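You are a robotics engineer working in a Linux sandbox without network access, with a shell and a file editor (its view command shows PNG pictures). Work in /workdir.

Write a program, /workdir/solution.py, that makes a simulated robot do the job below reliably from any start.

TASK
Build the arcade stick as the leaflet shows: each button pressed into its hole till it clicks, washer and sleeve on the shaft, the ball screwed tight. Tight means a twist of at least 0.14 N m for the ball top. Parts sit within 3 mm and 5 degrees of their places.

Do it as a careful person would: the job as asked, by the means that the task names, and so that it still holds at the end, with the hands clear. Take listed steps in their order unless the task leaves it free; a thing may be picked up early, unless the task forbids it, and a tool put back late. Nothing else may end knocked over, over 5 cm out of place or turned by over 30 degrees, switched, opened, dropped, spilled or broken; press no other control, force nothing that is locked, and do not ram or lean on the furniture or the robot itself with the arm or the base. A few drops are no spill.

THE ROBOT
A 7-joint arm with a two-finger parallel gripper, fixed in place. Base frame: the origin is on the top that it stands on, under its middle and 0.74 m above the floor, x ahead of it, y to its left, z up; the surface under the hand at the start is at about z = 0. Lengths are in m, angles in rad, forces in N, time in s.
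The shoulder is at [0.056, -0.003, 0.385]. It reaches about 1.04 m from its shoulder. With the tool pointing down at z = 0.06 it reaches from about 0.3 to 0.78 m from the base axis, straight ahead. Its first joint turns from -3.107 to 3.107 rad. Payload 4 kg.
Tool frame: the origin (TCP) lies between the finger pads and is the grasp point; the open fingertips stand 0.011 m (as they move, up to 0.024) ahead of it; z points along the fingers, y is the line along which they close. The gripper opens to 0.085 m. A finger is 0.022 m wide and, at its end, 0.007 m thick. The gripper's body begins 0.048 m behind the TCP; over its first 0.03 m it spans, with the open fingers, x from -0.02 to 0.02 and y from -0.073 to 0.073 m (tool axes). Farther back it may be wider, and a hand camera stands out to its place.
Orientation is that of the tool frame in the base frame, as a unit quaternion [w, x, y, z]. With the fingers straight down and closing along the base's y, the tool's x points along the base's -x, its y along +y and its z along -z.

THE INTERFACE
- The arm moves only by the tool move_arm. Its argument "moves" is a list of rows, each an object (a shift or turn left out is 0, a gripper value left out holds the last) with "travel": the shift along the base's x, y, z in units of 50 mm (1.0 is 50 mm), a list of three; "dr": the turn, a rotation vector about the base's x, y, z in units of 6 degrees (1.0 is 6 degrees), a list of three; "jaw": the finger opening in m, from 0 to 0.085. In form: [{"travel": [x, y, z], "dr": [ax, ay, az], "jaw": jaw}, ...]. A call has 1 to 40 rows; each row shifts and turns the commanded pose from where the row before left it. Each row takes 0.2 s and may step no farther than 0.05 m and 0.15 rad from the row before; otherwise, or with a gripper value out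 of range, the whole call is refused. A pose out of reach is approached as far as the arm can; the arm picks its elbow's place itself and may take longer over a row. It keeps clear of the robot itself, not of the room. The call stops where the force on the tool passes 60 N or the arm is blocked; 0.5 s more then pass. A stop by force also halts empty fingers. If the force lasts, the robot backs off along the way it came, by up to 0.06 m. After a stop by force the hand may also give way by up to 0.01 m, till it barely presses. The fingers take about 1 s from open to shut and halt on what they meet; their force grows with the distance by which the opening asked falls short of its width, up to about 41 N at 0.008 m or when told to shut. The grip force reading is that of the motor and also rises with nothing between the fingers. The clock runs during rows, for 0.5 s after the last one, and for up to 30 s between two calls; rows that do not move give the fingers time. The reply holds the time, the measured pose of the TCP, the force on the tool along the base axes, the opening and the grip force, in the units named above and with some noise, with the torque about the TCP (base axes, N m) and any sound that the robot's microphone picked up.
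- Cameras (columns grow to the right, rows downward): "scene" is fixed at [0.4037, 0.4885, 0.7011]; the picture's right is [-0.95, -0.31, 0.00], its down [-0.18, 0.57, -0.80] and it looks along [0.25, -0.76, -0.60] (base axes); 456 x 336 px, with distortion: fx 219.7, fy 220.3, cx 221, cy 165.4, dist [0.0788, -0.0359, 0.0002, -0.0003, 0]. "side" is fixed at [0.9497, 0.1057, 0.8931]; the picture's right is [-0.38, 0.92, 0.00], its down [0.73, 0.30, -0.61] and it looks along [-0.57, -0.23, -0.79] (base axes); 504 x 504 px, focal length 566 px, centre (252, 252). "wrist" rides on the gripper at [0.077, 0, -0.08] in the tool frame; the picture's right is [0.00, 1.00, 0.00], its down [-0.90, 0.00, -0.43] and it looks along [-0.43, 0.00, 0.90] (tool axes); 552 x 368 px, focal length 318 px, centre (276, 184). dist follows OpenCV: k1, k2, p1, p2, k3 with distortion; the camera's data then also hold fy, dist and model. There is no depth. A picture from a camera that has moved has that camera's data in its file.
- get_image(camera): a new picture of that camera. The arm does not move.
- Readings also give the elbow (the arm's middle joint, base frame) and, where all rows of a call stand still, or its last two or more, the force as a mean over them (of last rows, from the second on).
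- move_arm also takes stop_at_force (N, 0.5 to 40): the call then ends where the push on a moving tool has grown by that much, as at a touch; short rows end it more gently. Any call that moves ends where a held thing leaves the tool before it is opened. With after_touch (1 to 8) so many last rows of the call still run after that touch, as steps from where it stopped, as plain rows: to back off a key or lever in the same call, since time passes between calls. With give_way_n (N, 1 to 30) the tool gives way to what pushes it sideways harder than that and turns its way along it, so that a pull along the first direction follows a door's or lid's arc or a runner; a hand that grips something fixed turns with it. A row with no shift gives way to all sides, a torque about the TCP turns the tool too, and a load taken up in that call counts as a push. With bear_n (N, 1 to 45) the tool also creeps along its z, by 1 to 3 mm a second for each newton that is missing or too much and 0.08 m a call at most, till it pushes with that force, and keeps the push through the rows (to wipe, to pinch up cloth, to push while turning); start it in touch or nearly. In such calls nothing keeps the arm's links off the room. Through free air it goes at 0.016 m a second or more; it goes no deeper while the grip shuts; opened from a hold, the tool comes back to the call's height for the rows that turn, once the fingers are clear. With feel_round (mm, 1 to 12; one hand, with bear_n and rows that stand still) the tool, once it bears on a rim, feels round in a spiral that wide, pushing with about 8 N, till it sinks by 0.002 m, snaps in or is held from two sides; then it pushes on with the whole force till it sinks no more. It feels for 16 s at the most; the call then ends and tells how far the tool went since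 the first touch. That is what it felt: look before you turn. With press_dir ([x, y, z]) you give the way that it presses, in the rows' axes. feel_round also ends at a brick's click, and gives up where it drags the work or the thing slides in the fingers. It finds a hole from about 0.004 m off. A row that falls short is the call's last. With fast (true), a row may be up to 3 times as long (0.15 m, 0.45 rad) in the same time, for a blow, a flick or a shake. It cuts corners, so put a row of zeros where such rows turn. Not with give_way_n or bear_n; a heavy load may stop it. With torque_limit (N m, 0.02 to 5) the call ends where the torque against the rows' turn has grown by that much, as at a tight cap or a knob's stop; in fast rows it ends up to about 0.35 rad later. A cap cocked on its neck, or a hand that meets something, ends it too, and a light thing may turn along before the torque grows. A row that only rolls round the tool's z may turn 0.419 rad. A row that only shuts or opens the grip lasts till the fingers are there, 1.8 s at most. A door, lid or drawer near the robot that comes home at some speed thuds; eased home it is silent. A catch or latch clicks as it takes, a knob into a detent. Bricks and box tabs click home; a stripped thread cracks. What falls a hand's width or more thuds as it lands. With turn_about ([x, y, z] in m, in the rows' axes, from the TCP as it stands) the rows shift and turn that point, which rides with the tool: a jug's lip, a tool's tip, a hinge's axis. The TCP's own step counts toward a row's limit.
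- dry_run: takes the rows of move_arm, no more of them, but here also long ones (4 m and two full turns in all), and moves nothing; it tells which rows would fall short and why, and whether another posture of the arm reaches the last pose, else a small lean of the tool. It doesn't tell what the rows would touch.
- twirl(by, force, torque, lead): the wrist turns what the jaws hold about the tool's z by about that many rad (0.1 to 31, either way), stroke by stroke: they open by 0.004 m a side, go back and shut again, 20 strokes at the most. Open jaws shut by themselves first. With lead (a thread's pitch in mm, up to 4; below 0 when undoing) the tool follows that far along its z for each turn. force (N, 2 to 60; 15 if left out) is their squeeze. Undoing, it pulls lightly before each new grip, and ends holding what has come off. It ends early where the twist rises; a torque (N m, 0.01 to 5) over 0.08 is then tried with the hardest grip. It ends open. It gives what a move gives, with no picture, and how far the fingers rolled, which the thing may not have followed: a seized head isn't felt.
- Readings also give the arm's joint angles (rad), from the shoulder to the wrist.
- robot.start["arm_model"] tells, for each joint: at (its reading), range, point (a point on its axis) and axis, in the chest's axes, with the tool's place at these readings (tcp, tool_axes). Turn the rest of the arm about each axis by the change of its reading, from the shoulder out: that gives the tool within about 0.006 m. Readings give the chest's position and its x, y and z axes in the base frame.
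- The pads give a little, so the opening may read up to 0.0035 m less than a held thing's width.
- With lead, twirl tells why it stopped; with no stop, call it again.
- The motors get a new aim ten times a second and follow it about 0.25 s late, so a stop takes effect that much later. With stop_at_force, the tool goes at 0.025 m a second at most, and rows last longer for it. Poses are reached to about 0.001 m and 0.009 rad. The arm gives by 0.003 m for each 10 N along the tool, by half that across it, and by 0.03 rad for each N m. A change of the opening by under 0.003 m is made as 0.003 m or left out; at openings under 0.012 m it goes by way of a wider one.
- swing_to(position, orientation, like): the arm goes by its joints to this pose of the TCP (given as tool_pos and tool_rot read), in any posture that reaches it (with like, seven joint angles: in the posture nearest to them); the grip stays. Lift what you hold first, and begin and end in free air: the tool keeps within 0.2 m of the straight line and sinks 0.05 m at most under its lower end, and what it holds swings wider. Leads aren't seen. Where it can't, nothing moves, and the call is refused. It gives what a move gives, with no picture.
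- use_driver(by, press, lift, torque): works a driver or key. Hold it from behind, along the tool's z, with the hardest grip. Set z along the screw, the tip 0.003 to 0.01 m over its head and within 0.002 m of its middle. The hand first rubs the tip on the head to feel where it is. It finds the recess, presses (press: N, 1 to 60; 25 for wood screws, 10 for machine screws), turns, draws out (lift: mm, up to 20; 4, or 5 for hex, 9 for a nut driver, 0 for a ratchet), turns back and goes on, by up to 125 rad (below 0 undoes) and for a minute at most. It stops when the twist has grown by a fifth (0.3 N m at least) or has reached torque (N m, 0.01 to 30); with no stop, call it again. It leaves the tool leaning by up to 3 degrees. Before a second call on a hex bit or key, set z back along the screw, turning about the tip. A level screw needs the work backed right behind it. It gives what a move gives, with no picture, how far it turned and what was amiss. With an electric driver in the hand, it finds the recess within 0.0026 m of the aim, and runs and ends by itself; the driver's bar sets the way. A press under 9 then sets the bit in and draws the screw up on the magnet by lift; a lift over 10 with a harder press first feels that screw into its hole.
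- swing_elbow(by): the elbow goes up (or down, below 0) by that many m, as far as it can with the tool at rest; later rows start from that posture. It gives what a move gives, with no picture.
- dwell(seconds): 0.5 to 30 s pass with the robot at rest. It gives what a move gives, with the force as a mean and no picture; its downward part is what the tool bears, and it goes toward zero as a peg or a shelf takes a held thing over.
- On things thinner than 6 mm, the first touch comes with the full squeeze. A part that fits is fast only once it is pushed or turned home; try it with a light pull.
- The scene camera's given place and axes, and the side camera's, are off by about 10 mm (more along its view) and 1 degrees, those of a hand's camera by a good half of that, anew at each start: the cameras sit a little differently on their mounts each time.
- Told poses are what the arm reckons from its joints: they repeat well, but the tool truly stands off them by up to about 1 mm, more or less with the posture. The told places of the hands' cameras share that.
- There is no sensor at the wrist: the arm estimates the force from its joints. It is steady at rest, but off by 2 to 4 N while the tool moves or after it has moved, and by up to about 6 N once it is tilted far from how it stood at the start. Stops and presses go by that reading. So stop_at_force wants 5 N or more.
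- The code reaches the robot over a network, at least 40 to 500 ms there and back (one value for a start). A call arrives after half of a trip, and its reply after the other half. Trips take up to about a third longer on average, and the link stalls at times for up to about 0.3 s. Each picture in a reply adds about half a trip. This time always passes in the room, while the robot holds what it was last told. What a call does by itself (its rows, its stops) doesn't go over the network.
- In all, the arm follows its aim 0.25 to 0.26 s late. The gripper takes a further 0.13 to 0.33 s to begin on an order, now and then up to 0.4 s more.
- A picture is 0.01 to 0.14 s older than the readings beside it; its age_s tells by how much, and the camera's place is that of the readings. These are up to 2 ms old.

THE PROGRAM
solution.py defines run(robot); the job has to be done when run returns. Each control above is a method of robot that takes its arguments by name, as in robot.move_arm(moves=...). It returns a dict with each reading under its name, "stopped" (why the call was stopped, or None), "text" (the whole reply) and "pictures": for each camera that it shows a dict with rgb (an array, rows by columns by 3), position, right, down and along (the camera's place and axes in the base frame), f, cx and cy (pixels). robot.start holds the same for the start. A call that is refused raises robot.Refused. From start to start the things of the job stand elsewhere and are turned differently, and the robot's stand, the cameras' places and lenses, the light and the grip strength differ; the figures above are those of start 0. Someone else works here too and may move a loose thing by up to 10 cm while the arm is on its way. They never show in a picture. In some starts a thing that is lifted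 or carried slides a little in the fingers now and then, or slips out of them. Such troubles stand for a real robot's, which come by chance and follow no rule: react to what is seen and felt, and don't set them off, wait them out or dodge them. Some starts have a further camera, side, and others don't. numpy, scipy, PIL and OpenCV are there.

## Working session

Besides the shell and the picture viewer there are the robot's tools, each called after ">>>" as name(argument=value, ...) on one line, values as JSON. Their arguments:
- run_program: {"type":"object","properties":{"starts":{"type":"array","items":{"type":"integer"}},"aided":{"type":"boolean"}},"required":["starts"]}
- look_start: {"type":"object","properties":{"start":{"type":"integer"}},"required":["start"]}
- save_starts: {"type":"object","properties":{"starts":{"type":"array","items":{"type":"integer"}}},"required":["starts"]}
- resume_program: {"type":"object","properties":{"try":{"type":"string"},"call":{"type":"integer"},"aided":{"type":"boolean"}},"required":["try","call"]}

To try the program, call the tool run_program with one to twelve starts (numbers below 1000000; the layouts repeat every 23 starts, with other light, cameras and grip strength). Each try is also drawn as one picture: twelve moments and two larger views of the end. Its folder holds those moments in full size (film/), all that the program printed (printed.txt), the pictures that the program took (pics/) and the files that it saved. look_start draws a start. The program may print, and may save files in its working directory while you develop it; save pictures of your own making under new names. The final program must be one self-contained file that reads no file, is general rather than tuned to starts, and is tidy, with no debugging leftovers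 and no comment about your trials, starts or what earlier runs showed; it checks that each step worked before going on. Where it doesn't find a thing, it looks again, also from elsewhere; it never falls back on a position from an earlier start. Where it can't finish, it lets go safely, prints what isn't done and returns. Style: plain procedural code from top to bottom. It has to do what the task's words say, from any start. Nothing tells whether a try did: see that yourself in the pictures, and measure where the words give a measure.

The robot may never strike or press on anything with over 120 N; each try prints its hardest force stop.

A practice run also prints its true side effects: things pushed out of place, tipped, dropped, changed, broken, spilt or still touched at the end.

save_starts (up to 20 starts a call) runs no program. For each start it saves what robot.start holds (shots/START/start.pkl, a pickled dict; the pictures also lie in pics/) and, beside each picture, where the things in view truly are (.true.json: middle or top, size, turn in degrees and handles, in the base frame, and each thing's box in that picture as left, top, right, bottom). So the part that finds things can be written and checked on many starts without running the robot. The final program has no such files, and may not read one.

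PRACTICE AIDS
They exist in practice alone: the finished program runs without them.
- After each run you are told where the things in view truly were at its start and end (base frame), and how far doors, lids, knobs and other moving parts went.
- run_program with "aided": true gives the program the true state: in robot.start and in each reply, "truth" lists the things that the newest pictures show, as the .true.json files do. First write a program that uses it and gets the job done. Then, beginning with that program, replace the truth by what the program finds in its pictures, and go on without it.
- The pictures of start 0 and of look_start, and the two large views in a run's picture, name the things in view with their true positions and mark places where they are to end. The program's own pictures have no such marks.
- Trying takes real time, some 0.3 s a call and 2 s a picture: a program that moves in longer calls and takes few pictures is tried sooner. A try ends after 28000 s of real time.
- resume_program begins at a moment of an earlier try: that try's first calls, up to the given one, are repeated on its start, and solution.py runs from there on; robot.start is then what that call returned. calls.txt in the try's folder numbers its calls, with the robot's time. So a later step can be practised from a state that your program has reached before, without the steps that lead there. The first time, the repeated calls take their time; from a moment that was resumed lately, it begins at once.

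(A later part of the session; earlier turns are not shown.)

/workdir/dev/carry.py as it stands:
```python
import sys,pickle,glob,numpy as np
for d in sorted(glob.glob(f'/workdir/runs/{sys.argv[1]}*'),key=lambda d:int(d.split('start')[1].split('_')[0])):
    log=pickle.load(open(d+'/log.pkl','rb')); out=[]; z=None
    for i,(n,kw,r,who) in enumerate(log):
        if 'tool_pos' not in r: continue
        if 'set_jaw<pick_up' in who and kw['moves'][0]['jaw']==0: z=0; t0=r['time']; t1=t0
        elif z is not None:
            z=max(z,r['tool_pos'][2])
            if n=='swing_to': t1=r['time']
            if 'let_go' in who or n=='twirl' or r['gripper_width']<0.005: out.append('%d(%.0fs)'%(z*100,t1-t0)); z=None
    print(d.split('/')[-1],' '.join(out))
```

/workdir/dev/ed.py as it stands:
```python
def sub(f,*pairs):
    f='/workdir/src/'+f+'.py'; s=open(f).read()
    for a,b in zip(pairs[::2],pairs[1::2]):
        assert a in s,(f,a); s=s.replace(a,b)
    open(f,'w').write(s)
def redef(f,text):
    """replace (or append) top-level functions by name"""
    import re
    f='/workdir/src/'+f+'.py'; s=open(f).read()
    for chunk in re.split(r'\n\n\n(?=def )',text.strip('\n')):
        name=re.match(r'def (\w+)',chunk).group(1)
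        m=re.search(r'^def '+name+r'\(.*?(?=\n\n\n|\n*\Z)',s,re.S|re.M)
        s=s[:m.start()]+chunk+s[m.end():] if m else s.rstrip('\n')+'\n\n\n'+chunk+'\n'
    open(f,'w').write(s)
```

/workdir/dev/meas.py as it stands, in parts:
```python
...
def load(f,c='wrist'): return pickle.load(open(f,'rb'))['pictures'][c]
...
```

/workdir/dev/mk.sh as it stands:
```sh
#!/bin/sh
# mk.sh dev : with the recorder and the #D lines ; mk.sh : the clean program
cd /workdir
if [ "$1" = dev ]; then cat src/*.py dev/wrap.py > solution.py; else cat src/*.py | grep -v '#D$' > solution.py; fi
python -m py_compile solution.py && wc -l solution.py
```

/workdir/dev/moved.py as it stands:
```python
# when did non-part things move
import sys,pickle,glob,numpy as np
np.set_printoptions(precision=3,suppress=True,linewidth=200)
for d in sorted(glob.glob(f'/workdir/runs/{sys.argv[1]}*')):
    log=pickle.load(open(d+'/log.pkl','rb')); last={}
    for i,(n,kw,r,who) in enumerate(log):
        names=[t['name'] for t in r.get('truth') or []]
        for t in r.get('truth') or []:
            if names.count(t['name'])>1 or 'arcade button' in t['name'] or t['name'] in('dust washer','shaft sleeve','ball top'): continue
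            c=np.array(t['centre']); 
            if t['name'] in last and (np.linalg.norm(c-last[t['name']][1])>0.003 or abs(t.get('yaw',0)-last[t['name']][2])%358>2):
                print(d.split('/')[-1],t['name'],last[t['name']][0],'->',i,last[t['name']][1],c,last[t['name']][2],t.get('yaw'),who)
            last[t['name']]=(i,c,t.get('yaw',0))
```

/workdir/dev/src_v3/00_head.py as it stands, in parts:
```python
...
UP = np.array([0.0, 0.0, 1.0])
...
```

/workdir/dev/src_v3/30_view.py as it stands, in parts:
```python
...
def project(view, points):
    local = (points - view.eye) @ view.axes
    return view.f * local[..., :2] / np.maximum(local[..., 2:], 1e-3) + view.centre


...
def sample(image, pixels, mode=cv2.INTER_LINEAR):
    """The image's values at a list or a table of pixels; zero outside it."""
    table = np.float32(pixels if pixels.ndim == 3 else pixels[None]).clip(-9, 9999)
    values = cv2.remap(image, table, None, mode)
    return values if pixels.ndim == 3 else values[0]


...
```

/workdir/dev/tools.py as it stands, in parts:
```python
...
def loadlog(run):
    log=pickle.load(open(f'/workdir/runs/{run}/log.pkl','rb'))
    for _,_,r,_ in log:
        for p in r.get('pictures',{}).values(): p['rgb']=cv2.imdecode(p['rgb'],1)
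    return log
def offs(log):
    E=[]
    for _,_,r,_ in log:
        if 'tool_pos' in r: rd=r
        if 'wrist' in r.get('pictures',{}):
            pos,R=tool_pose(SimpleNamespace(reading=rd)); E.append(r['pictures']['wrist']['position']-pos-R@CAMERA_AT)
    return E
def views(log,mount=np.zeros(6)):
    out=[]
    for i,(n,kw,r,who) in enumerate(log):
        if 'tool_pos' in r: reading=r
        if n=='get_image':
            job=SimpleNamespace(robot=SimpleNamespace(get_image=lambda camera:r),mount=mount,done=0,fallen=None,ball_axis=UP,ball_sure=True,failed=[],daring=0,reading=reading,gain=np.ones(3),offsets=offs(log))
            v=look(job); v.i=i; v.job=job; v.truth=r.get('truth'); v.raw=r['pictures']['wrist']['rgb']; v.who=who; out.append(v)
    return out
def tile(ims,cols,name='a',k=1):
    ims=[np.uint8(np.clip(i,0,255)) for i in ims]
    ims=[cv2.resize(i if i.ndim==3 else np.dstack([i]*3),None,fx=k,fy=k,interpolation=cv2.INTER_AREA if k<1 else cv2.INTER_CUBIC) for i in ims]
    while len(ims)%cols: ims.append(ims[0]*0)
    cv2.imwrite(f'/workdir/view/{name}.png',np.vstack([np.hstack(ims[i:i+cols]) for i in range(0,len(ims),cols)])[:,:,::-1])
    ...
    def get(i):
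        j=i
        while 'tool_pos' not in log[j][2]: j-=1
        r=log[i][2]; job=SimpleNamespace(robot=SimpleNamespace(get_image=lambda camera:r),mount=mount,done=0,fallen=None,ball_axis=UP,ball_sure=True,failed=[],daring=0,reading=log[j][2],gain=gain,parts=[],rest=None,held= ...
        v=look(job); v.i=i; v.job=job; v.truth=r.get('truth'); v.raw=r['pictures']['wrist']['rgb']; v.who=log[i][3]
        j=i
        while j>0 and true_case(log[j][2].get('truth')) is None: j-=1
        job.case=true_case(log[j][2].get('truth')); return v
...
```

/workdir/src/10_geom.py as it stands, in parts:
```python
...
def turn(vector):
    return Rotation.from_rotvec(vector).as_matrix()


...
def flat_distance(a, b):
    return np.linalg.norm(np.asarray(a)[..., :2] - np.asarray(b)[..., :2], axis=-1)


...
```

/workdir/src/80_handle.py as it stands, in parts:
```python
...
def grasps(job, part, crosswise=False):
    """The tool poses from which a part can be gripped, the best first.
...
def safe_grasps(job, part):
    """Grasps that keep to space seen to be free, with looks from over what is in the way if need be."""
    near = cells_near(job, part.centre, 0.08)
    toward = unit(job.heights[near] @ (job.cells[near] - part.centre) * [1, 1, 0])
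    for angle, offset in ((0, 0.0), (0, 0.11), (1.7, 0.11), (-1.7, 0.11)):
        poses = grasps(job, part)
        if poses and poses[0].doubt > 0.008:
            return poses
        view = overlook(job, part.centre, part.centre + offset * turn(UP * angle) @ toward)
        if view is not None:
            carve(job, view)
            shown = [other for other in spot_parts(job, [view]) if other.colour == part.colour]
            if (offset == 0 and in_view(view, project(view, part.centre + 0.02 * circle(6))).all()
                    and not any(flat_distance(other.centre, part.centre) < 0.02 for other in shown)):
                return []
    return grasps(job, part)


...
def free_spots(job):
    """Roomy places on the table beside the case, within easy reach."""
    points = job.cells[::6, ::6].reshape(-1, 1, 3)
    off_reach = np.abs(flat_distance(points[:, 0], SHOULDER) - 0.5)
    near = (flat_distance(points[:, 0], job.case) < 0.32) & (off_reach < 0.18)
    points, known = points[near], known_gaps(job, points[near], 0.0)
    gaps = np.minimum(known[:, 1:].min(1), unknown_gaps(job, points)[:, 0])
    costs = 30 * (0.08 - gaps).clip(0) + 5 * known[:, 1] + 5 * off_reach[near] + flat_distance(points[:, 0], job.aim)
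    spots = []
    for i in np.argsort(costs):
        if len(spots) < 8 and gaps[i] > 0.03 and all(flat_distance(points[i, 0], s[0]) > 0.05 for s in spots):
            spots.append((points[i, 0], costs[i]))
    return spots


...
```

View /workdir/view/a.png

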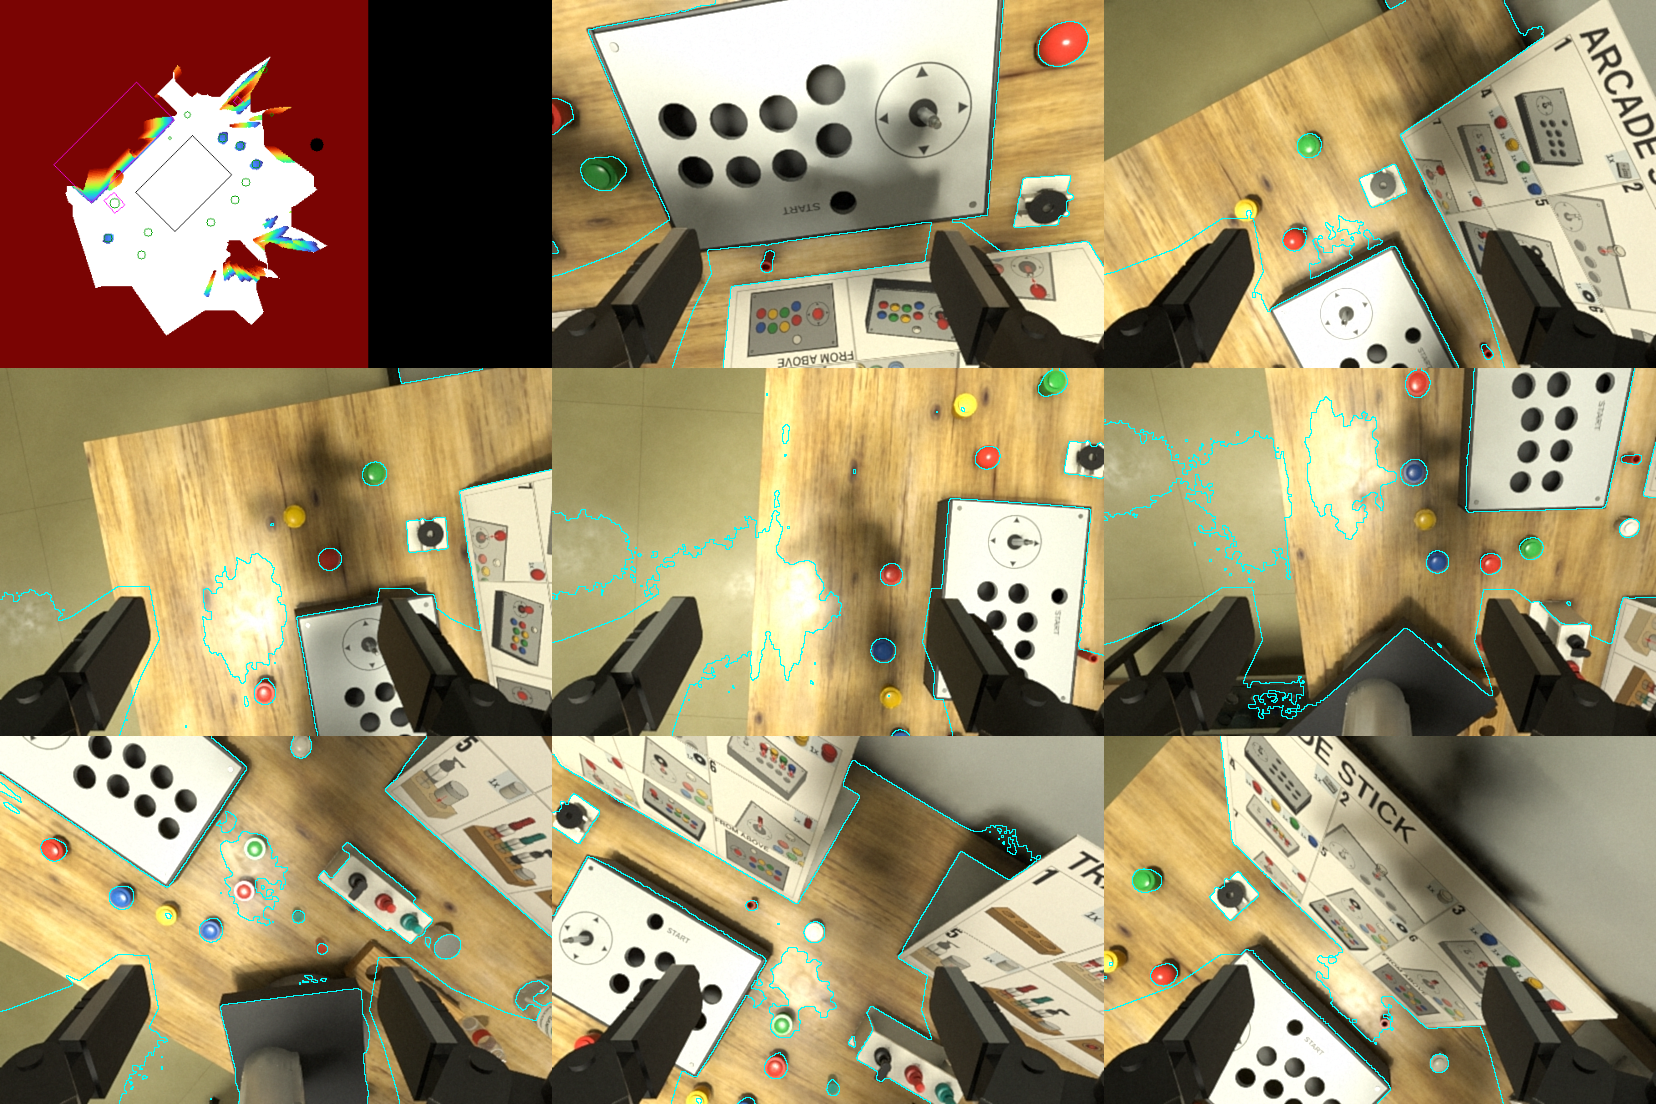

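```bash
cd /workdir/dev && cat > t11.py <<'E'
from tools import *
ims=[]
for s in range(23):
    ds=[d for d in sorted(glob.glob(f'/workdir/runs/0[12]*_start{s}')) if os.path.exists(d+'/log.pkl') and not d.split('/')[-1].startswith('019')]
    log=pickle.load(open(ds[-1]+'/log.pkl','rb'))[:45]
    t=[t for l in log for t in l[2].get('truth') or [] if t['name']=='arcade stick leaflet'][0]
    R=turn(UP*np.radians(t['yaw'])); u=R[:,0]; up=R[:,1]*np.sin(0.63)+UP*np.cos(0.63)
    a,b=np.meshgrid(np.linspace(0.05,0.22,260),np.linspace(-0.05,-0.17,184)); P=np.array(t['centre'])+a[...,None]*u+b[...,None]*up
    best=(-1,None)
    for n,kw,r,who in log:
        if n!='get_image': continue
        p=r['pictures']['wrist']; v=SimpleNamespace(eye=np.array(p['position']),axes=np.array([p['right'],p['down'],p['along']]).T,f=p['f'],centre=np.array([p['cx'],p['cy']]))
        px=project(v,P); ok=((px>0)&(px<[552,235])).all(-1)|((px>[170,0])&(px<[380,368])).all(-1)
        q=ok.mean()**4/np.linalg.norm(P[90,130]-v.eye)
        if q>best[0]: best=(q,sample(cv2.imdecode(p['rgb'],1),px,cv2.INTER_CUBIC))
    im=best[1].copy(); cv2.putText(im,str(s),(2,16),0,0.6,(255,0,255),2); ims.append(im)
tile(ims,6)
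E
python t11.py
```

```text
(no output)
```

View /workdir/view/a.png

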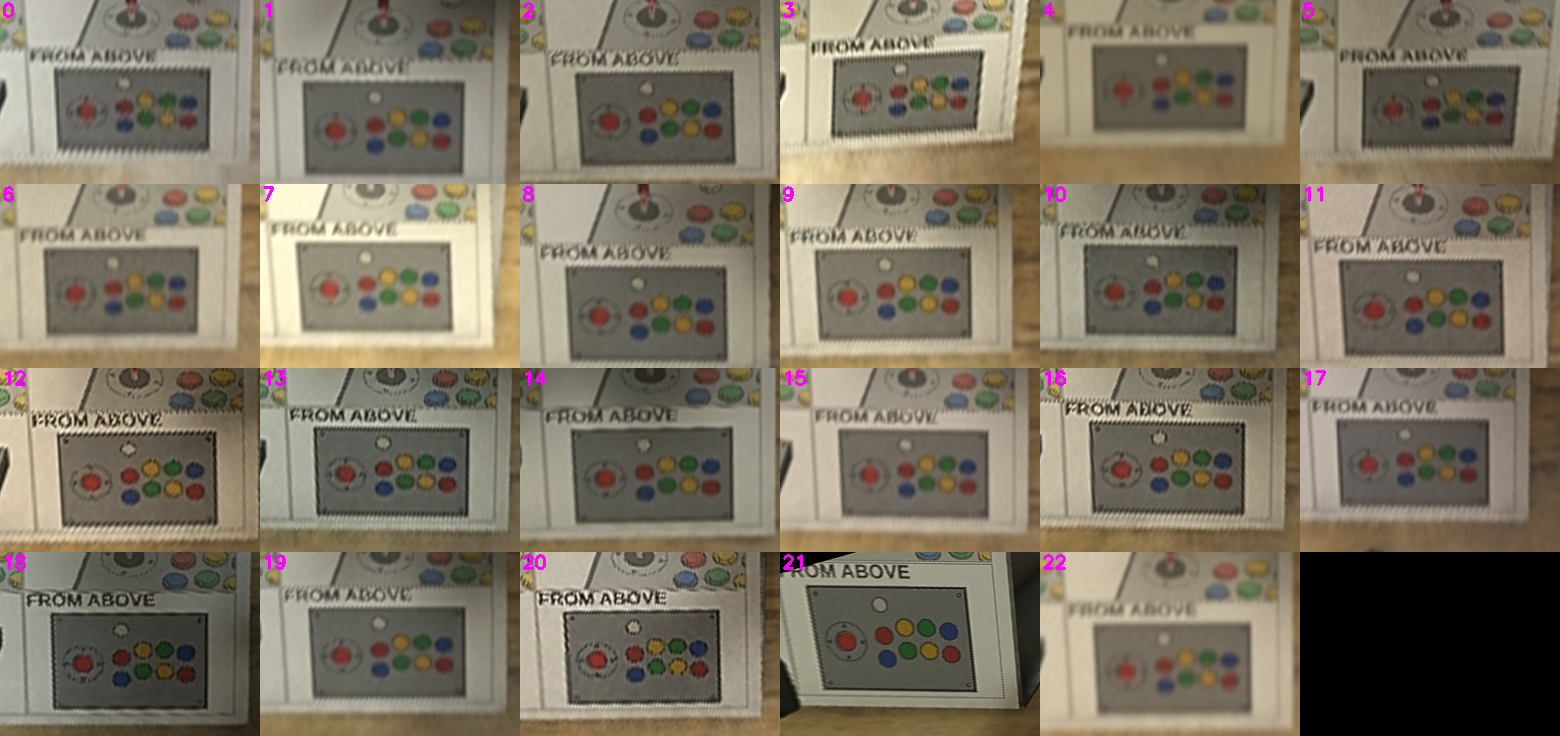

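```bash
cd /workdir/dev && python - <<'E'
from ed import *
sub('80_handle','''        poses = grasps(job, part)
        same =''','''        poses = grasps(job, part) or safe_grasps(job, part)
        same =''',
'''        if len(spots) < 8 and gaps[i] > 0.03 and all(flat_distance(points[i, 0], s[0]) > 0.05 for s in spots):
''','''        if len(spots) < 8 and all(flat_distance(points[i, 0], spot) > 0.05 for spot, _ in spots):
''','''    for i in np.argsort(costs):
        if len(spots)''','''    for i in sorted(np.flatnonzero((gaps > 0.03) & (known[:, 1] < 0.14)), key=costs.item):
        if len(spots)''')
E
cd ..
dev/mk.sh dev
```

```text
1681 solution.py
```

>>> run_program(starts=[27,33,35,36,37,39,41,43], aided=true)

```text
start 27: the program ran to its end; ended at 1057 s after 413 calls; force stops 0; side effects: none; picture: runs/024_start27/film.png
truly, at the start (base frame, m): arcade stick case middle [0.622, 0.262, 0.047], turned -135.0 degrees; dust washer middle [0.765, 0.467, 0.016], turned -24.0 degrees; shaft sleeve middle [0.555, 0.427, 0.012], turned 29.0 degrees; red arcade button middle [0.456, 0.149, 0.014], turned -126.0 degrees; yellow arcade button middle [0.615, 0.513, 0.014], turned 122.0 degrees; green arcade button middle [0.452, 0.057, 0.014], turned -159.0 degrees; blue arcade button middle [0.65, 0.09, 0.014], turned -71.0 degrees; blue arcade button middle [0.701, 0.131, 0.014], turned 55.0 degrees; green arcade button middle [0.929, 0.432, 0.014], turned -119.0 degrees; yellow arcade button middle [0.399, 0.337, 0.014], turned 138.0 degrees; red arcade button middle [0.511, 0.028, 0.014], turned -161.0 degrees; small arcade button middle [0.598, 0.043, 0.014], turned -180.0 degrees; ball top middle [0.498, 0.401, 0.016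], turned 170.0 degrees; black lotion pump middle [0.423, -0.022, 0.111], slid to -0.0 (shut 0.0, open 0.006); black lotion top middle [0.426, -0.026, 0.053], turned 135.0 degrees; teal cover middle [0.368, 0.057, 0.014], turned -45.0 degrees
truly, at the end (base frame, m): arcade stick case middle [0.622, 0.262, 0.047], turned -135.0 degrees; dust washer middle [0.682, 0.327, 0.058], turned -60.0 degrees; shaft sleeve middle [0.681, 0.327, 0.071], turned 75.0 degrees; red arcade button middle [0.53, 0.207, 0.051], turned -171.0 degrees; yellow arcade button middle [0.563, 0.231, 0.051], turned 79.0 degrees; green arcade button middle [0.591, 0.259, 0.051], turned -101.0 degrees; blue arcade button middle [0.608, 0.299, 0.051], turned 126.0 degrees; blue arcade button middle [0.561, 0.176, 0.051], turned -64.0 degrees; green arcade button middle [0.594, 0.2, 0.051], turned 58.0 degrees; yellow arcade button middle [0.622, 0.228, 0.051], turned 152.0 degrees; red arcade button middle [0.639, 0.268, 0.051], turned -129.0 degrees; small arcade button middle [0.68, 0.227, 0.051], turned 168.0 degrees; ball top middle [0.681, 0.327, 0.1], turned 166.0 degrees; washer rest middle [0.765, 0.467, 0.007], turned -24.0 degrees; arcade stick leaflet middle [0.804, 0.044, 0.133], turned -135.0 degrees
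truly, parts that move: black lotion pump slides from 0 (shut) to 6 (open) mm: -0 at the start, -0 to -0 on the way, -0 at the end; red mist button slides from 0 (shut) to 5 (open) mm: -0 at the start, -0 to -0 on the way, -0 at the end; teal mist button slides from 0 (shut) to 5 (open) mm: -0 at the start, -0 to -0 on the way, -0 at the end
The arcade stick is built.

start 33: the program ran to its end; ended at 950 s after 415 calls; force stops 0; side effects: none; picture: runs/024_start33/film.png
truly, at the start (base frame, m): arcade stick case middle [0.525, -0.255, 0.047], turned 180.0 degrees; dust washer middle [0.758, -0.273, 0.016], turned -70.0 degrees; shaft sleeve middle [0.605, -0.121, 0.012], turned 118.0 degrees; red arcade button middle [0.313, -0.137, 0.014], turned -167.0 degrees; yellow arcade button middle [0.767, -0.387, 0.014], turned 103.0 degrees; green arcade button middle [0.323, -0.28, 0.014], turned 169.0 degrees; blue arcade button middle [0.423, -0.41, 0.014], turned -31.0 degrees; blue arcade button middle [0.288, -0.209, 0.014], turned 115.0 degrees; green arcade button middle [0.878, -0.284, 0.014], turned -133.0 degrees; yellow arcade button middle [0.414, -0.073, 0.014], turned -66.0 degrees; red arcade button middle [0.367, -0.012, 0.014], turned -69.0 degrees; small arcade button middle [0.223, -0.403, 0.014], turned 117.0 degrees; ball top middle [0.503, -0.026, 0.016], turned 35.0 degrees
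truly, at the end (base frame, m): arcade stick case middle [0.525, -0.255, 0.047], turned -180.0 degrees; dust washer middle [0.614, -0.251, 0.058], turned -113.0 degrees; shaft sleeve middle [0.613, -0.251, 0.071], turned 5.0 degrees; red arcade button middle [0.541, -0.263, 0.051], turned -177.0 degrees; yellow arcade button middle [0.461, -0.235, 0.051], turned 101.0 degrees; green arcade button middle [0.501, -0.235, 0.051], turned -100.0 degrees; blue arcade button middle [0.421, -0.273, 0.051], turned -162.0 degrees; blue arcade button middle [0.541, -0.219, 0.051], turned 33.0 degrees; green arcade button middle [0.461, -0.279, 0.051], turned -121.0 degrees; yellow arcade button middle [0.501, -0.279, 0.051], turned -4.0 degrees; red arcade button middle [0.421, -0.229, 0.051], turned -76.0 degrees; small arcade button middle [0.541, -0.321, 0.051], turned 82.0 degrees; ball top middle [0.613, -0.251, 0.1], turned 15.0 degrees; washer rest middle [0.758, -0.273, 0.007], turned -70.0 degrees; arcade stick leaflet middle [0.507, -0.558, 0.133], turned -180.0 degrees
truly, parts that move: black lotion pump slides from 0 (shut) to 6 (open) mm: -0 at the start, -0 to -0 on the way, -0 at the end; red mist button slides from 0 (shut) to 5 (open) mm: -0 at the start, -0 to -0 on the way, -0 at the end; teal mist button slides from 0 (shut) to 5 (open) mm: -0 at the start, -0 to -0 on the way, -0 at the end
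The arcade stick is built.

start 35: the program ran to its end; ended at 1017 s after 431 calls; force stops 0; side effects: none; picture: runs/024_start35/film.png
truly, at the start (base frame, m): arcade stick case middle [0.446, -0.249, 0.047], turned 179.0 degrees; dust washer middle [0.637, -0.297, 0.016], turned -88.0 degrees; shaft sleeve middle [0.575, -0.099, 0.012], turned -20.0 degrees; red arcade button middle [0.398, -0.089, 0.014], turned 27.0 degrees; yellow arcade button middle [0.709, -0.297, 0.014], turned -123.0 degrees; green arcade button middle [0.165, -0.017, 0.014], turned 177.0 degrees; blue arcade button middle [0.335, -0.085, 0.014], turned 178.0 degrees; blue arcade button middle [0.154, -0.093, 0.014], turned -52.0 degrees; green arcade button middle [0.39, -0.397, 0.014], turned 148.0 degrees; yellow arcade button middle [0.171, -0.384, 0.014], turned 178.0 degrees; red arcade button middle [0.188, -0.178, 0.014], turned 158.0 degrees; small arcade button middle [0.249, -0.224, 0.014], turned -126.0 degrees; ball top middle [0.699, -0.179, 0.016], turned -99.0 degrees
truly, at the end (base frame, m): arcade stick case middle [0.446, -0.249, 0.047], turned 179.0 degrees; dust washer middle [0.534, -0.247, 0.058], turned -108.0 degrees; shaft sleeve middle [0.534, -0.246, 0.071], turned 35.0 degrees; red arcade button middle [0.342, -0.222, 0.051], turned 53.0 degrees; yellow arcade button middle [0.422, -0.273, 0.051], turned -137.0 degrees; green arcade button middle [0.422, -0.229, 0.051], turned 91.0 degrees; blue arcade button middle [0.342, -0.266, 0.051], turned -137.0 degrees; blue arcade button middle [0.463, -0.214, 0.051], turned -59.0 degrees; green arcade button middle [0.382, -0.272, 0.051], turned 31.0 degrees; yellow arcade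 button middle [0.382, -0.228, 0.051], turned 164.0 degrees; red arcade button middle [0.462, -0.258, 0.051], turned 168.0 degrees; small arcade button middle [0.461, -0.316, 0.051], turned -146.0 degrees; ball top middle [0.534, -0.247, 0.1], turned -100.0 degrees; washer rest middle [0.637, -0.297, 0.007], turned -88.0 degrees; arcade stick leaflet middle [0.425, -0.539, 0.133], turned 180.0 degrees
truly, parts that move: black lotion pump slides from 0 (shut) to 6 (open) mm: -0 at the start, -0 to -0 on the way, -0 at the end; red mist button slides from 0 (shut) to 5 (open) mm: -0 at the start, -0 to -0 on the way, -0 at the end; teal mist button slides from 0 (shut) to 5 (open) mm: -0 at the start, -0 to -0 on the way, -0 at the end
The arcade stick is built.

start 36: the program ran to its end; ended at 917 s after 361 calls; force stops 0; side effects: none; picture: runs/024_start36/film.png
truly, at the start (base frame, m): arcade stick case middle [0.539, -0.247, 0.047], turned 178.0 degrees; dust washer middle [0.776, -0.374, 0.016], turned -78.0 degrees; shaft sleeve middle [0.732, -0.21, 0.012], turned 119.0 degrees; red arcade button middle [0.465, -0.077, 0.014], turned -100.0 degrees; yellow arcade button middle [0.683, -0.399, 0.014], turned -66.0 degrees; green arcade button middle [0.33, -0.128, 0.014], turned 175.0 degrees; blue arcade button middle [0.45, -0.398, 0.014], turned -106.0 degrees; blue arcade button middle [0.252, -0.386, 0.014], turned 103.0 degrees; green arcade button middle [0.564, -0.026, 0.014], turned 40.0 degrees; yellow arcade button middle [0.325, -0.21, 0.014], turned -25.0 degrees; red arcade button middle [0.661, -0.081, 0.014], turned -149.0 degrees; small arcade button middle [0.245, -0.244, 0.014], turned 50.0 degrees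; ball top middle [0.655, -0.012, 0.016], turned -95.0 degrees; teal cover middle [0.2, -0.22, 0.014], turned -90.0 degrees; black lotion pump middle [0.183, -0.315, 0.111], slid to -0.0 (shut 0.0, open 0.006)
truly, at the end (base frame, m): arcade stick case middle [0.539, -0.247, 0.047], turned 178.0 degrees; dust washer middle [0.627, -0.247, 0.058], turned -114.0 degrees; shaft sleeve middle [0.628, -0.246, 0.071], turned 105.0 degrees; red arcade button middle [0.437, -0.217, 0.051], turned 121.0 degrees; yellow arcade button middle [0.476, -0.224, 0.051], turned -113.0 degrees; green arcade button middle [0.516, -0.226, 0.051], turned -105.0 degrees; blue arcade button middle [0.557, -0.212, 0.051], turned 77.0 degrees; blue arcade button middle [0.435, -0.261, 0.051], turned 78.0 degrees; green arcade button middle [0.475, -0.268, 0.051], turned 32.0 degrees; yellow arcade button middle [0.515, -0.27, 0.051], turned -17.0 degrees; red arcade button middle [0.555, -0.256, 0.051], turned -87.0 degrees; small arcade button middle [0.553, -0.314, 0.051], turned 6.0 degrees; ball top middle [0.628, -0.247, 0.1], turned -88.0 degrees; washer rest middle [0.776, -0.374, 0.007], turned -78.0 degrees; arcade stick leaflet middle [0.525, -0.539, 0.133], turned 180.0 degrees
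truly, parts that move: black lotion pump slides from 0 (shut) to 6 (open) mm: -0 at the start, -0 to -0 on the way, -0 at the end; red mist button slides from 0 (shut) to 5 (open) mm: -0 at the start, -0 to -0 on the way, -0 at the end; teal mist button slides from 0 (shut) to 5 (open) mm: -0 at the start, -0 to -0 on the way, -0 at the end
The arcade stick is built.

start 37: the program ran to its end; ended at 1031 s after 404 calls; force stops 0; side effects: none; picture: runs/024_start37/film.png
truly, at the start (base frame, m): arcade stick case middle [0.381, -0.001, 0.047], turned -50.0 degrees; dust washer middle [0.178, 0.121, 0.016], turned 72.0 degrees; shaft sleeve middle [0.526, 0.06, 0.012], turned -22.0 degrees; red arcade button middle [0.532, -0.227, 0.014], turned 145.0 degrees; yellow arcade button middle [0.263, 0.161, 0.014], turned -167.0 degrees; green arcade button middle [0.301, -0.268, 0.014], turned 151.0 degrees; blue arcade button middle [0.592, -0.061, 0.014], turned -133.0 degrees; blue arcade button middle [0.359, -0.203, 0.014], turned -107.0 degrees; green arcade button middle [0.175, -0.06, 0.014], turned 2.0 degrees; yellow arcade button middle [0.545, -0.154, 0.014], turned 170.0 degrees; red arcade button middle [0.235, -0.135, 0.014], turned -46.0 degrees; small arcade button middle [0.606, -0.182, 0.014], turned 54.0 degrees; ball top middle [0.211, 0.249, 0.016], turned 18.0 degrees; arcade stick leaflet middle [0.587, 0.191, 0.133], turned -44.0 degrees; washer rest middle [0.178, 0.121, 0.007], turned 72.0 degrees
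truly, at the end (base frame, m): arcade stick case middle [0.381, -0.001, 0.047], turned -50.0 degrees; dust washer middle [0.321, 0.063, 0.058], turned -73.0 degrees; shaft sleeve middle [0.321, 0.063, 0.071], turned 104.0 degrees; red arcade button middle [0.429, -0.097, 0.051], turned 86.0 degrees; yellow arcade button middle [0.407, -0.063, 0.051], turned 29.0 degrees; green arcade button middle [0.381, -0.032, 0.051], turned 112.0 degrees; blue arcade button middle [0.343, -0.012, 0.051], turned -64.0 degrees; blue arcade button middle [0.462, -0.068, 0.051], turned 154.0 degrees; green arcade button middle [0.441, -0.034, 0.051], turned -16.0 degrees; yellow arcade button middle [0.415, -0.004, 0.051], turned -154.0 degrees; red arcade button middle [0.377, 0.016, 0.051], turned -39.0 degrees; small arcade button middle [0.421, 0.054, 0.051], turned -173.0 degrees; ball top middle [0.321, 0.063, 0.1], turned 72.0 degrees; washer rest middle [0.178, 0.121, 0.007], turned 72.0 degrees; arcade stick leaflet middle [0.587, 0.191, 0.133], turned -44.0 degrees
truly, parts that move: black lotion pump slides from 0 (shut) to 6 (open) mm: -0 at the start, -0 to -0 on the way, -0 at the end; red mist button slides from 0 (shut) to 5 (open) mm: -0 at the start, -0 to -0 on the way, -0 at the end; teal mist button slides from 0 (shut) to 5 (open) mm: -0 at the start, -0 to -0 on the way, -0 at the end
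The arcade stick is built.

start 39: the program ran to its end; ended at 901 s after 377 calls; force stops 0; side effects: none; picture: runs/024_start39/film.png
truly, at the start (base frame, m): arcade stick case middle [0.475, -0.255, 0.047], turned 180.0 degrees; dust washer middle [0.662, -0.219, 0.016], turned -91.0 degrees; shaft sleeve middle [0.78, -0.105, 0.012], turned 48.0 degrees; red arcade button middle [0.454, -0.091, 0.014], turned -158.0 degrees; yellow arcade button middle [0.781, -0.203, 0.014], turned 86.0 degrees; green arcade button middle [0.231, -0.37, 0.014], turned 47.0 degrees; blue arcade button middle [0.379, -0.406, 0.014], turned -166.0 degrees; blue arcade button middle [0.293, -0.389, 0.014], turned 76.0 degrees; green arcade button middle [0.68, -0.344, 0.014], turned 27.0 degrees; yellow arcade button middle [0.353, -0.085, 0.014], turned -13.0 degrees; red arcade button middle [0.227, -0.265, 0.014], turned 146.0 degrees; small arcade button middle [0.176, -0.143, 0.014], turned -5.0 degrees; ball top middle [0.524, -0.089, 0.016], turned -56.0 degrees; arcade stick leaflet middle [0.465, -0.545, 0.133], turned 180.0 degrees; black lotion pump middle [0.133, -0.315, 0.111], slid to -0.0 (shut 0.0, open 0.006); black lotion top middle [0.133, -0.32, 0.053], turned 90.0 degrees
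truly, at the end (base frame, m): arcade stick case middle [0.475, -0.255, 0.047], turned 180.0 degrees; dust washer middle [0.563, -0.251, 0.058], turned -107.0 degrees; shaft sleeve middle [0.563, -0.251, 0.071], turned 97.0 degrees; red arcade button middle [0.491, -0.263, 0.051], turned -122.0 degrees; yellow arcade button middle [0.451, -0.279, 0.051], turned 135.0 degrees; green arcade button middle [0.411, -0.279, 0.051], turned -33.0 degrees; blue arcade button middle [0.371, -0.273, 0.051], turned 63.0 degrees; blue arcade button middle [0.491, -0.219, 0.051], turned -56.0 degrees; green arcade button middle [0.451, -0.235, 0.051], turned 87.0 degrees; yellow arcade button middle [0.411, -0.235, 0.051], turned 31.0 degrees; red arcade button middle [0.371, -0.229, 0.051], turned 106.0 degrees; small arcade button middle [0.491, -0.321, 0.051], turned -26.0 degrees; ball top middle [0.563, -0.251, 0.1], turned -162.0 degrees; washer rest middle [0.662, -0.219, 0.007], turned -91.0 degrees; arcade stick leaflet middle [0.465, -0.545, 0.133], turned 180.0 degrees
truly, parts that move: black lotion pump slides from 0 (shut) to 6 (open) mm: -0 at the start, -0 to -0 on the way, -0 at the end; red mist button slides from 0 (shut) to 5 (open) mm: -0 at the start, -0 to -0 on the way, -0 at the end; teal mist button slides from 0 (shut) to 5 (open) mm: -0 at the start, -0 to -0 on the way, -0 at the end
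The arcade stick is built.

start 41: the program ran to its end; ended at 1013 s after 397 calls; force stops 0; side effects: none; picture: runs/024_start41/film.png
truly, at the start (base frame, m): arcade stick case middle [0.476, -0.111, 0.047], turned -92.0 degrees; dust washer middle [0.637, -0.292, 0.016], turned -100.0 degrees; shaft sleeve middle [0.41, -0.357, 0.012], turned 53.0 degrees; red arcade button middle [0.285, -0.074, 0.014], turned -133.0 degrees; yellow arcade button middle [0.668, -0.366, 0.014], turned -75.0 degrees; green arcade button middle [0.355, -0.302, 0.014], turned -124.0 degrees; blue arcade button middle [0.287, -0.377, 0.014], turned 80.0 degrees; blue arcade button middle [0.282, -0.187, 0.014], turned -5.0 degrees; green arcade button middle [0.793, -0.158, 0.014], turned 22.0 degrees; yellow arcade button middle [0.54, -0.309, 0.014], turned -94.0 degrees; red arcade button middle [0.579, -0.382, 0.014], turned -163.0 degrees; small arcade button middle [0.19, -0.401, 0.014], turned 117.0 degrees; ball top middle [0.651, -0.192, 0.016], turned -26.0 degrees; washer rest middle [0.637, -0.292, 0.007], turned -100.0 degrees
truly, at the end (base frame, m): arcade stick case middle [0.476, -0.111, 0.047], turned -92.0 degrees; dust washer middle [0.475, -0.023, 0.058], turned -97.0 degrees; shaft sleeve middle [0.474, -0.023, 0.071], turned -96.0 degrees; red arcade button middle [0.447, -0.215, 0.051], turned -74.0 degrees; yellow arcade button middle [0.499, -0.136, 0.051], turned 157.0 degrees; green arcade button middle [0.455, -0.135, 0.051], turned -51.0 degrees; blue arcade button middle [0.491, -0.216, 0.051], turned 22.0 degrees; blue arcade button middle [0.44, -0.094, 0.051], turned 0.0 degrees; green arcade button middle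 [0.498, -0.176, 0.051], turned -102.0 degrees; yellow arcade button middle [0.454, -0.175, 0.051], turned 100.0 degrees; red arcade button middle [0.484, -0.096, 0.051], turned 46.0 degrees; small arcade button middle [0.542, -0.097, 0.051], turned 153.0 degrees; ball top middle [0.474, -0.023, 0.1], turned -28.0 degrees; washer rest middle [0.637, -0.292, 0.007], turned -100.0 degrees; teal cover middle [0.2, -0.22, 0.014], turned -90.0 degrees; black lotion pump middle [0.183, -0.315, 0.111], slid to -0.0 (shut 0.0, open 0.006)
truly, parts that move: black lotion pump slides from 0 (shut) to 6 (open) mm: -0 at the start, -0 to -0 on the way, -0 at the end; red mist button slides from 0 (shut) to 5 (open) mm: -0 at the start, -0 to -0 on the way, -0 at the end; teal mist button slides from 0 (shut) to 5 (open) mm: -0 at the start, -0 to -0 on the way, -0 at the end
The arcade stick is built.

start 43: the program ran to its end; ended at 1045 s after 388 calls; force stops 0; side effects: none; picture: runs/024_start43/film.png
truly, at the start (base frame, m): arcade stick case middle [0.477, 0.232, 0.047], turned -41.0 degrees; dust washer middle [0.698, 0.312, 0.016], turned -48.0 degrees; shaft sleeve middle [0.631, 0.41, 0.012], turned 37.0 degrees; red arcade button middle [0.362, 0.021, 0.014], turned -66.0 degrees; yellow arcade button middle [0.79, 0.212, 0.014], turned -73.0 degrees; green arcade button middle [0.35, 0.112, 0.014], turned 76.0 degrees; blue arcade button middle [0.431, 0.006, 0.014], turned -153.0 degrees; blue arcade button middle [0.243, 0.27, 0.014], turned -115.0 degrees; green arcade button middle [0.567, 0.015, 0.014], turned -40.0 degrees; yellow arcade button middle [0.662, 0.146, 0.014], turned -94.0 degrees; red arcade button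 middle [0.54, -0.087, 0.014], turned -108.0 degrees; small arcade button middle [0.511, -0.028, 0.014], turned -117.0 degrees; ball top middle [0.74, 0.413, 0.016], turned 142.0 degrees; travel set leaflet middle [0.385, -0.377, 0.133], turned -135.0 degrees; red mist button middle [0.322, -0.131, 0.111], slid to -0.0 (shut 0.0, open 0.005); black lotion pump middle [0.352, -0.093, 0.111], slid to -0.0 (shut 0.0, open 0.006)
truly, at the end (base frame, m): arcade stick case middle [0.477, 0.232, 0.047], turned -41.0 degrees; dust washer middle [0.408, 0.286, 0.058], turned -53.0 degrees; shaft sleeve middle [0.408, 0.287, 0.071], turned 15.0 degrees; red arcade button middle [0.539, 0.144, 0.051], turned -27.0 degrees; yellow arcade button middle [0.511, 0.234, 0.051], turned 144.0 degrees; green arcade button middle [0.482, 0.201, 0.051], turned 73.0 degrees; blue arcade button middle [0.442, 0.215, 0.051], turned -121.0 degrees; blue arcade button middle [0.568, 0.177, 0.051], turned -26.0 degrees; green arcade button middle [0.541, 0.208, 0.051], turned 160.0 degrees; yellow arcade button middle [0.513, 0.175, 0.051], turned 98.0 degrees; red arcade button middle [0.47, 0.248, 0.051], turned 130.0 degrees; small arcade button middle [0.508, 0.292, 0.051], turned 156.0 degrees; ball top middle [0.408, 0.286, 0.1], turned 111.0 degrees; washer rest middle [0.698, 0.312, 0.007], turned -48.0 degrees; teal cover middle [0.297, -0.014, 0.014], turned -45.0 degrees; black lotion pump middle [0.352, -0.093, 0.111], slid to -0.0 (shut 0.0, open 0.006)
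truly, parts that move: red mist button slides from 0 (shut) to 5 (open) mm: -0 at the start, -0 to -0 on the way, -0 at the end; black lotion pump slides from 0 (shut) to 6 (open) mm: -0 at the start, -0 to -0 on the way, -0 at the end; teal mist button slides from 0 (shut) to 5 (open) mm: -0 at the start, -0 to -0 on the way, -0 at the end
The arcade stick is built.
```

```bash
cd /workdir; dev/mk.sh; python dev/s.py 024; python dev/carry.py 024; python dev/moved.py 024; python - <<'E'
import pickle,glob,numpy as np,collections
S=collections.defaultdict(list)
for d in sorted(glob.glob('/workdir/runs/024*')):
    for n,kw,r,who in pickle.load(open(d+'/log.pkl','rb')):
        if n=='print':
            w=r['said'].split()
            if w[0]=='seen': S[w[1]+w[2]].append(float(w[-1]))
            if w[0]=='on': S['on'+w[2]].append(float(w[3]))
            if w[0]=='pressed': S['pressed'+w[3]].append(float(w[2])*1000)
            if w[0]=='ball': S['ballproud'].append(float(w[2])*1000)
            if w[0]=='bore': S['bore'].append(float(w[1]))
            if w[0]=='grasp': S['doubt'].append(float(w[-2])*1000)
for k,v in S.items(): print(k,len(v),np.sort(v)[:4].round(2),np.median(v).round(2),max(v))
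E
```

```text
1630 solution.py
== 024_start27 calls 414 pics 82 feel 0 grasps 15 refused 1 reach 1 The arcade stick is built.
== 024_start33 calls 416 pics 85 feel 0 grasps 18 refused 0 reach 0 The arcade stick is built.
== 024_start35 calls 432 pics 80 feel 0 grasps 16 refused 0 reach 1 The arcade stick is built.
   60 NOTE caught small 0.0524
   slid 170 slide<line_up<bring_to green arcade b after 12.3s [-1.3 -3.  -0.5] tilt -0
== 024_start36 calls 362 pics 68 feel 0 grasps 15 refused 0 reach 0 The arcade stick is built.
   slid 253 slide<lower<push_in<br blue arcade bu after 21.2s [-2.  -2.3 -0.5] tilt -0
== 024_start37 calls 405 pics 78 feel 0 grasps 16 refused 0 reach 0 The arcade stick is built.
   65 NOTE caught small 0.0515
   410 NOTE slid
== 024_start39 calls 378 pics 71 feel 0 grasps 15 refused 0 reach 0 The arcade stick is built.
   212 NOTE caught button 0.0515
   288 NOTE caught button 0.0522
   292 NOTE caught button 0.0535
   296 NOTE caught button 0.0526
   300 NOTE caught button 0.0563
== 024_start41 calls 398 pics 73 feel 0 grasps 15 refused 0 reach 0 The arcade stick is built.
== 024_start43 calls 389 pics 73 feel 0 grasps 15 refused 0 reach 0 The arcade stick is built.
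024_start27 16(7s) 16(7s) 16(6s) 22(20s) 15(6s) 16(9s) 16(12s) 16(6s) 16(7s) 16(6s) 17(8s) 15(7s) 14(6s)
024_start33 16(8s) 15(6s) 15(7s) 13(8s) 16(5s) 16(10s) 16(8s) 16(7s) 16(8s) 16(5s) 17(8s) 15(8s) 14(5s)
024_start35 16(6s) 16(7s) 15(8s) 16(9s) 16(7s) 13(8s) 15(5s) 12(8s) 16(8s) 17(9s) 16(7s) 16(6s) 17(5s) 15(7s) 14(5s)
024_start36 16(8s) 15(8s) 15(6s) 16(5s) 16(6s) 16(13s) 16(8s) 16(8s) 16(9s) 17(9s) 15(6s) 14(6s)
024_start37 16(13s) 16(5s) 15(5s) 16(6s) 16(10s) 15(7s) 16(8s) 16(10s) 16(6s) 17(22s) 17(6s) 15(10s) 14(8s)
024_start39 16(7s) 15(6s) 16(9s) 16(7s) 16(10s) 16(10s) 16(9s) 16(7s) 16(5s) 17(5s) 15(6s) 14(8s)
024_start41 16(10s) 15(5s) 13(13s) 15(8s) 16(9s) 16(11s) 16(10s) 15(5s) 16(6s) 16(12s) 16(7s) 17(8s) 16(20s) 14(6s)
024_start43 16(9s) 16(13s) 16(12s) 16(14s) 16(10s) 15(6s) 16(6s) 16(12s) 16(6s) 17(9s) 15(7s) 13(8s) 14(6s)
doubt 125 [-4. -3. -3.  1.] 39.0 189.0
whitesmall 20 [0.72 0.78 0.8  0.81] 0.88 0.95
pressedTrue 72 [-0.5 -0.5 -0.4 -0.4] -0.05 0.6
redbutton 38 [0.74 0.76 0.79 0.81] 0.9 1.07
yellowbutton 35 [0.63 0.65 0.66 0.69] 0.81 1.0
greenbutton 39 [0.82 0.85 0.87 0.88] 0.94 1.22
bluebutton 35 [0.76 0.76 0.77 0.78] 0.92 1.06
redball 24 [0.75 0.76 0.8  0.8 ] 0.9 0.97
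bore 24 [0.9  0.93 0.93 0.94] 1.01 1.1
blackwasher 23 [0.69 0.7  0.75 0.78] 0.95 1.07
onwasher 8 [0.7  0.76 0.88 0.91] 0.93 1.0
redsleeve 16 [0.93 0.93 0.94 0.94] 1.06 1.14
onsleeve 8 [0.91 0.95 0.96 0.98] 0.98 1.03
ballproud 8 [-0.6 -0.6 -0.5 -0.3] -0.25 -0.0
```

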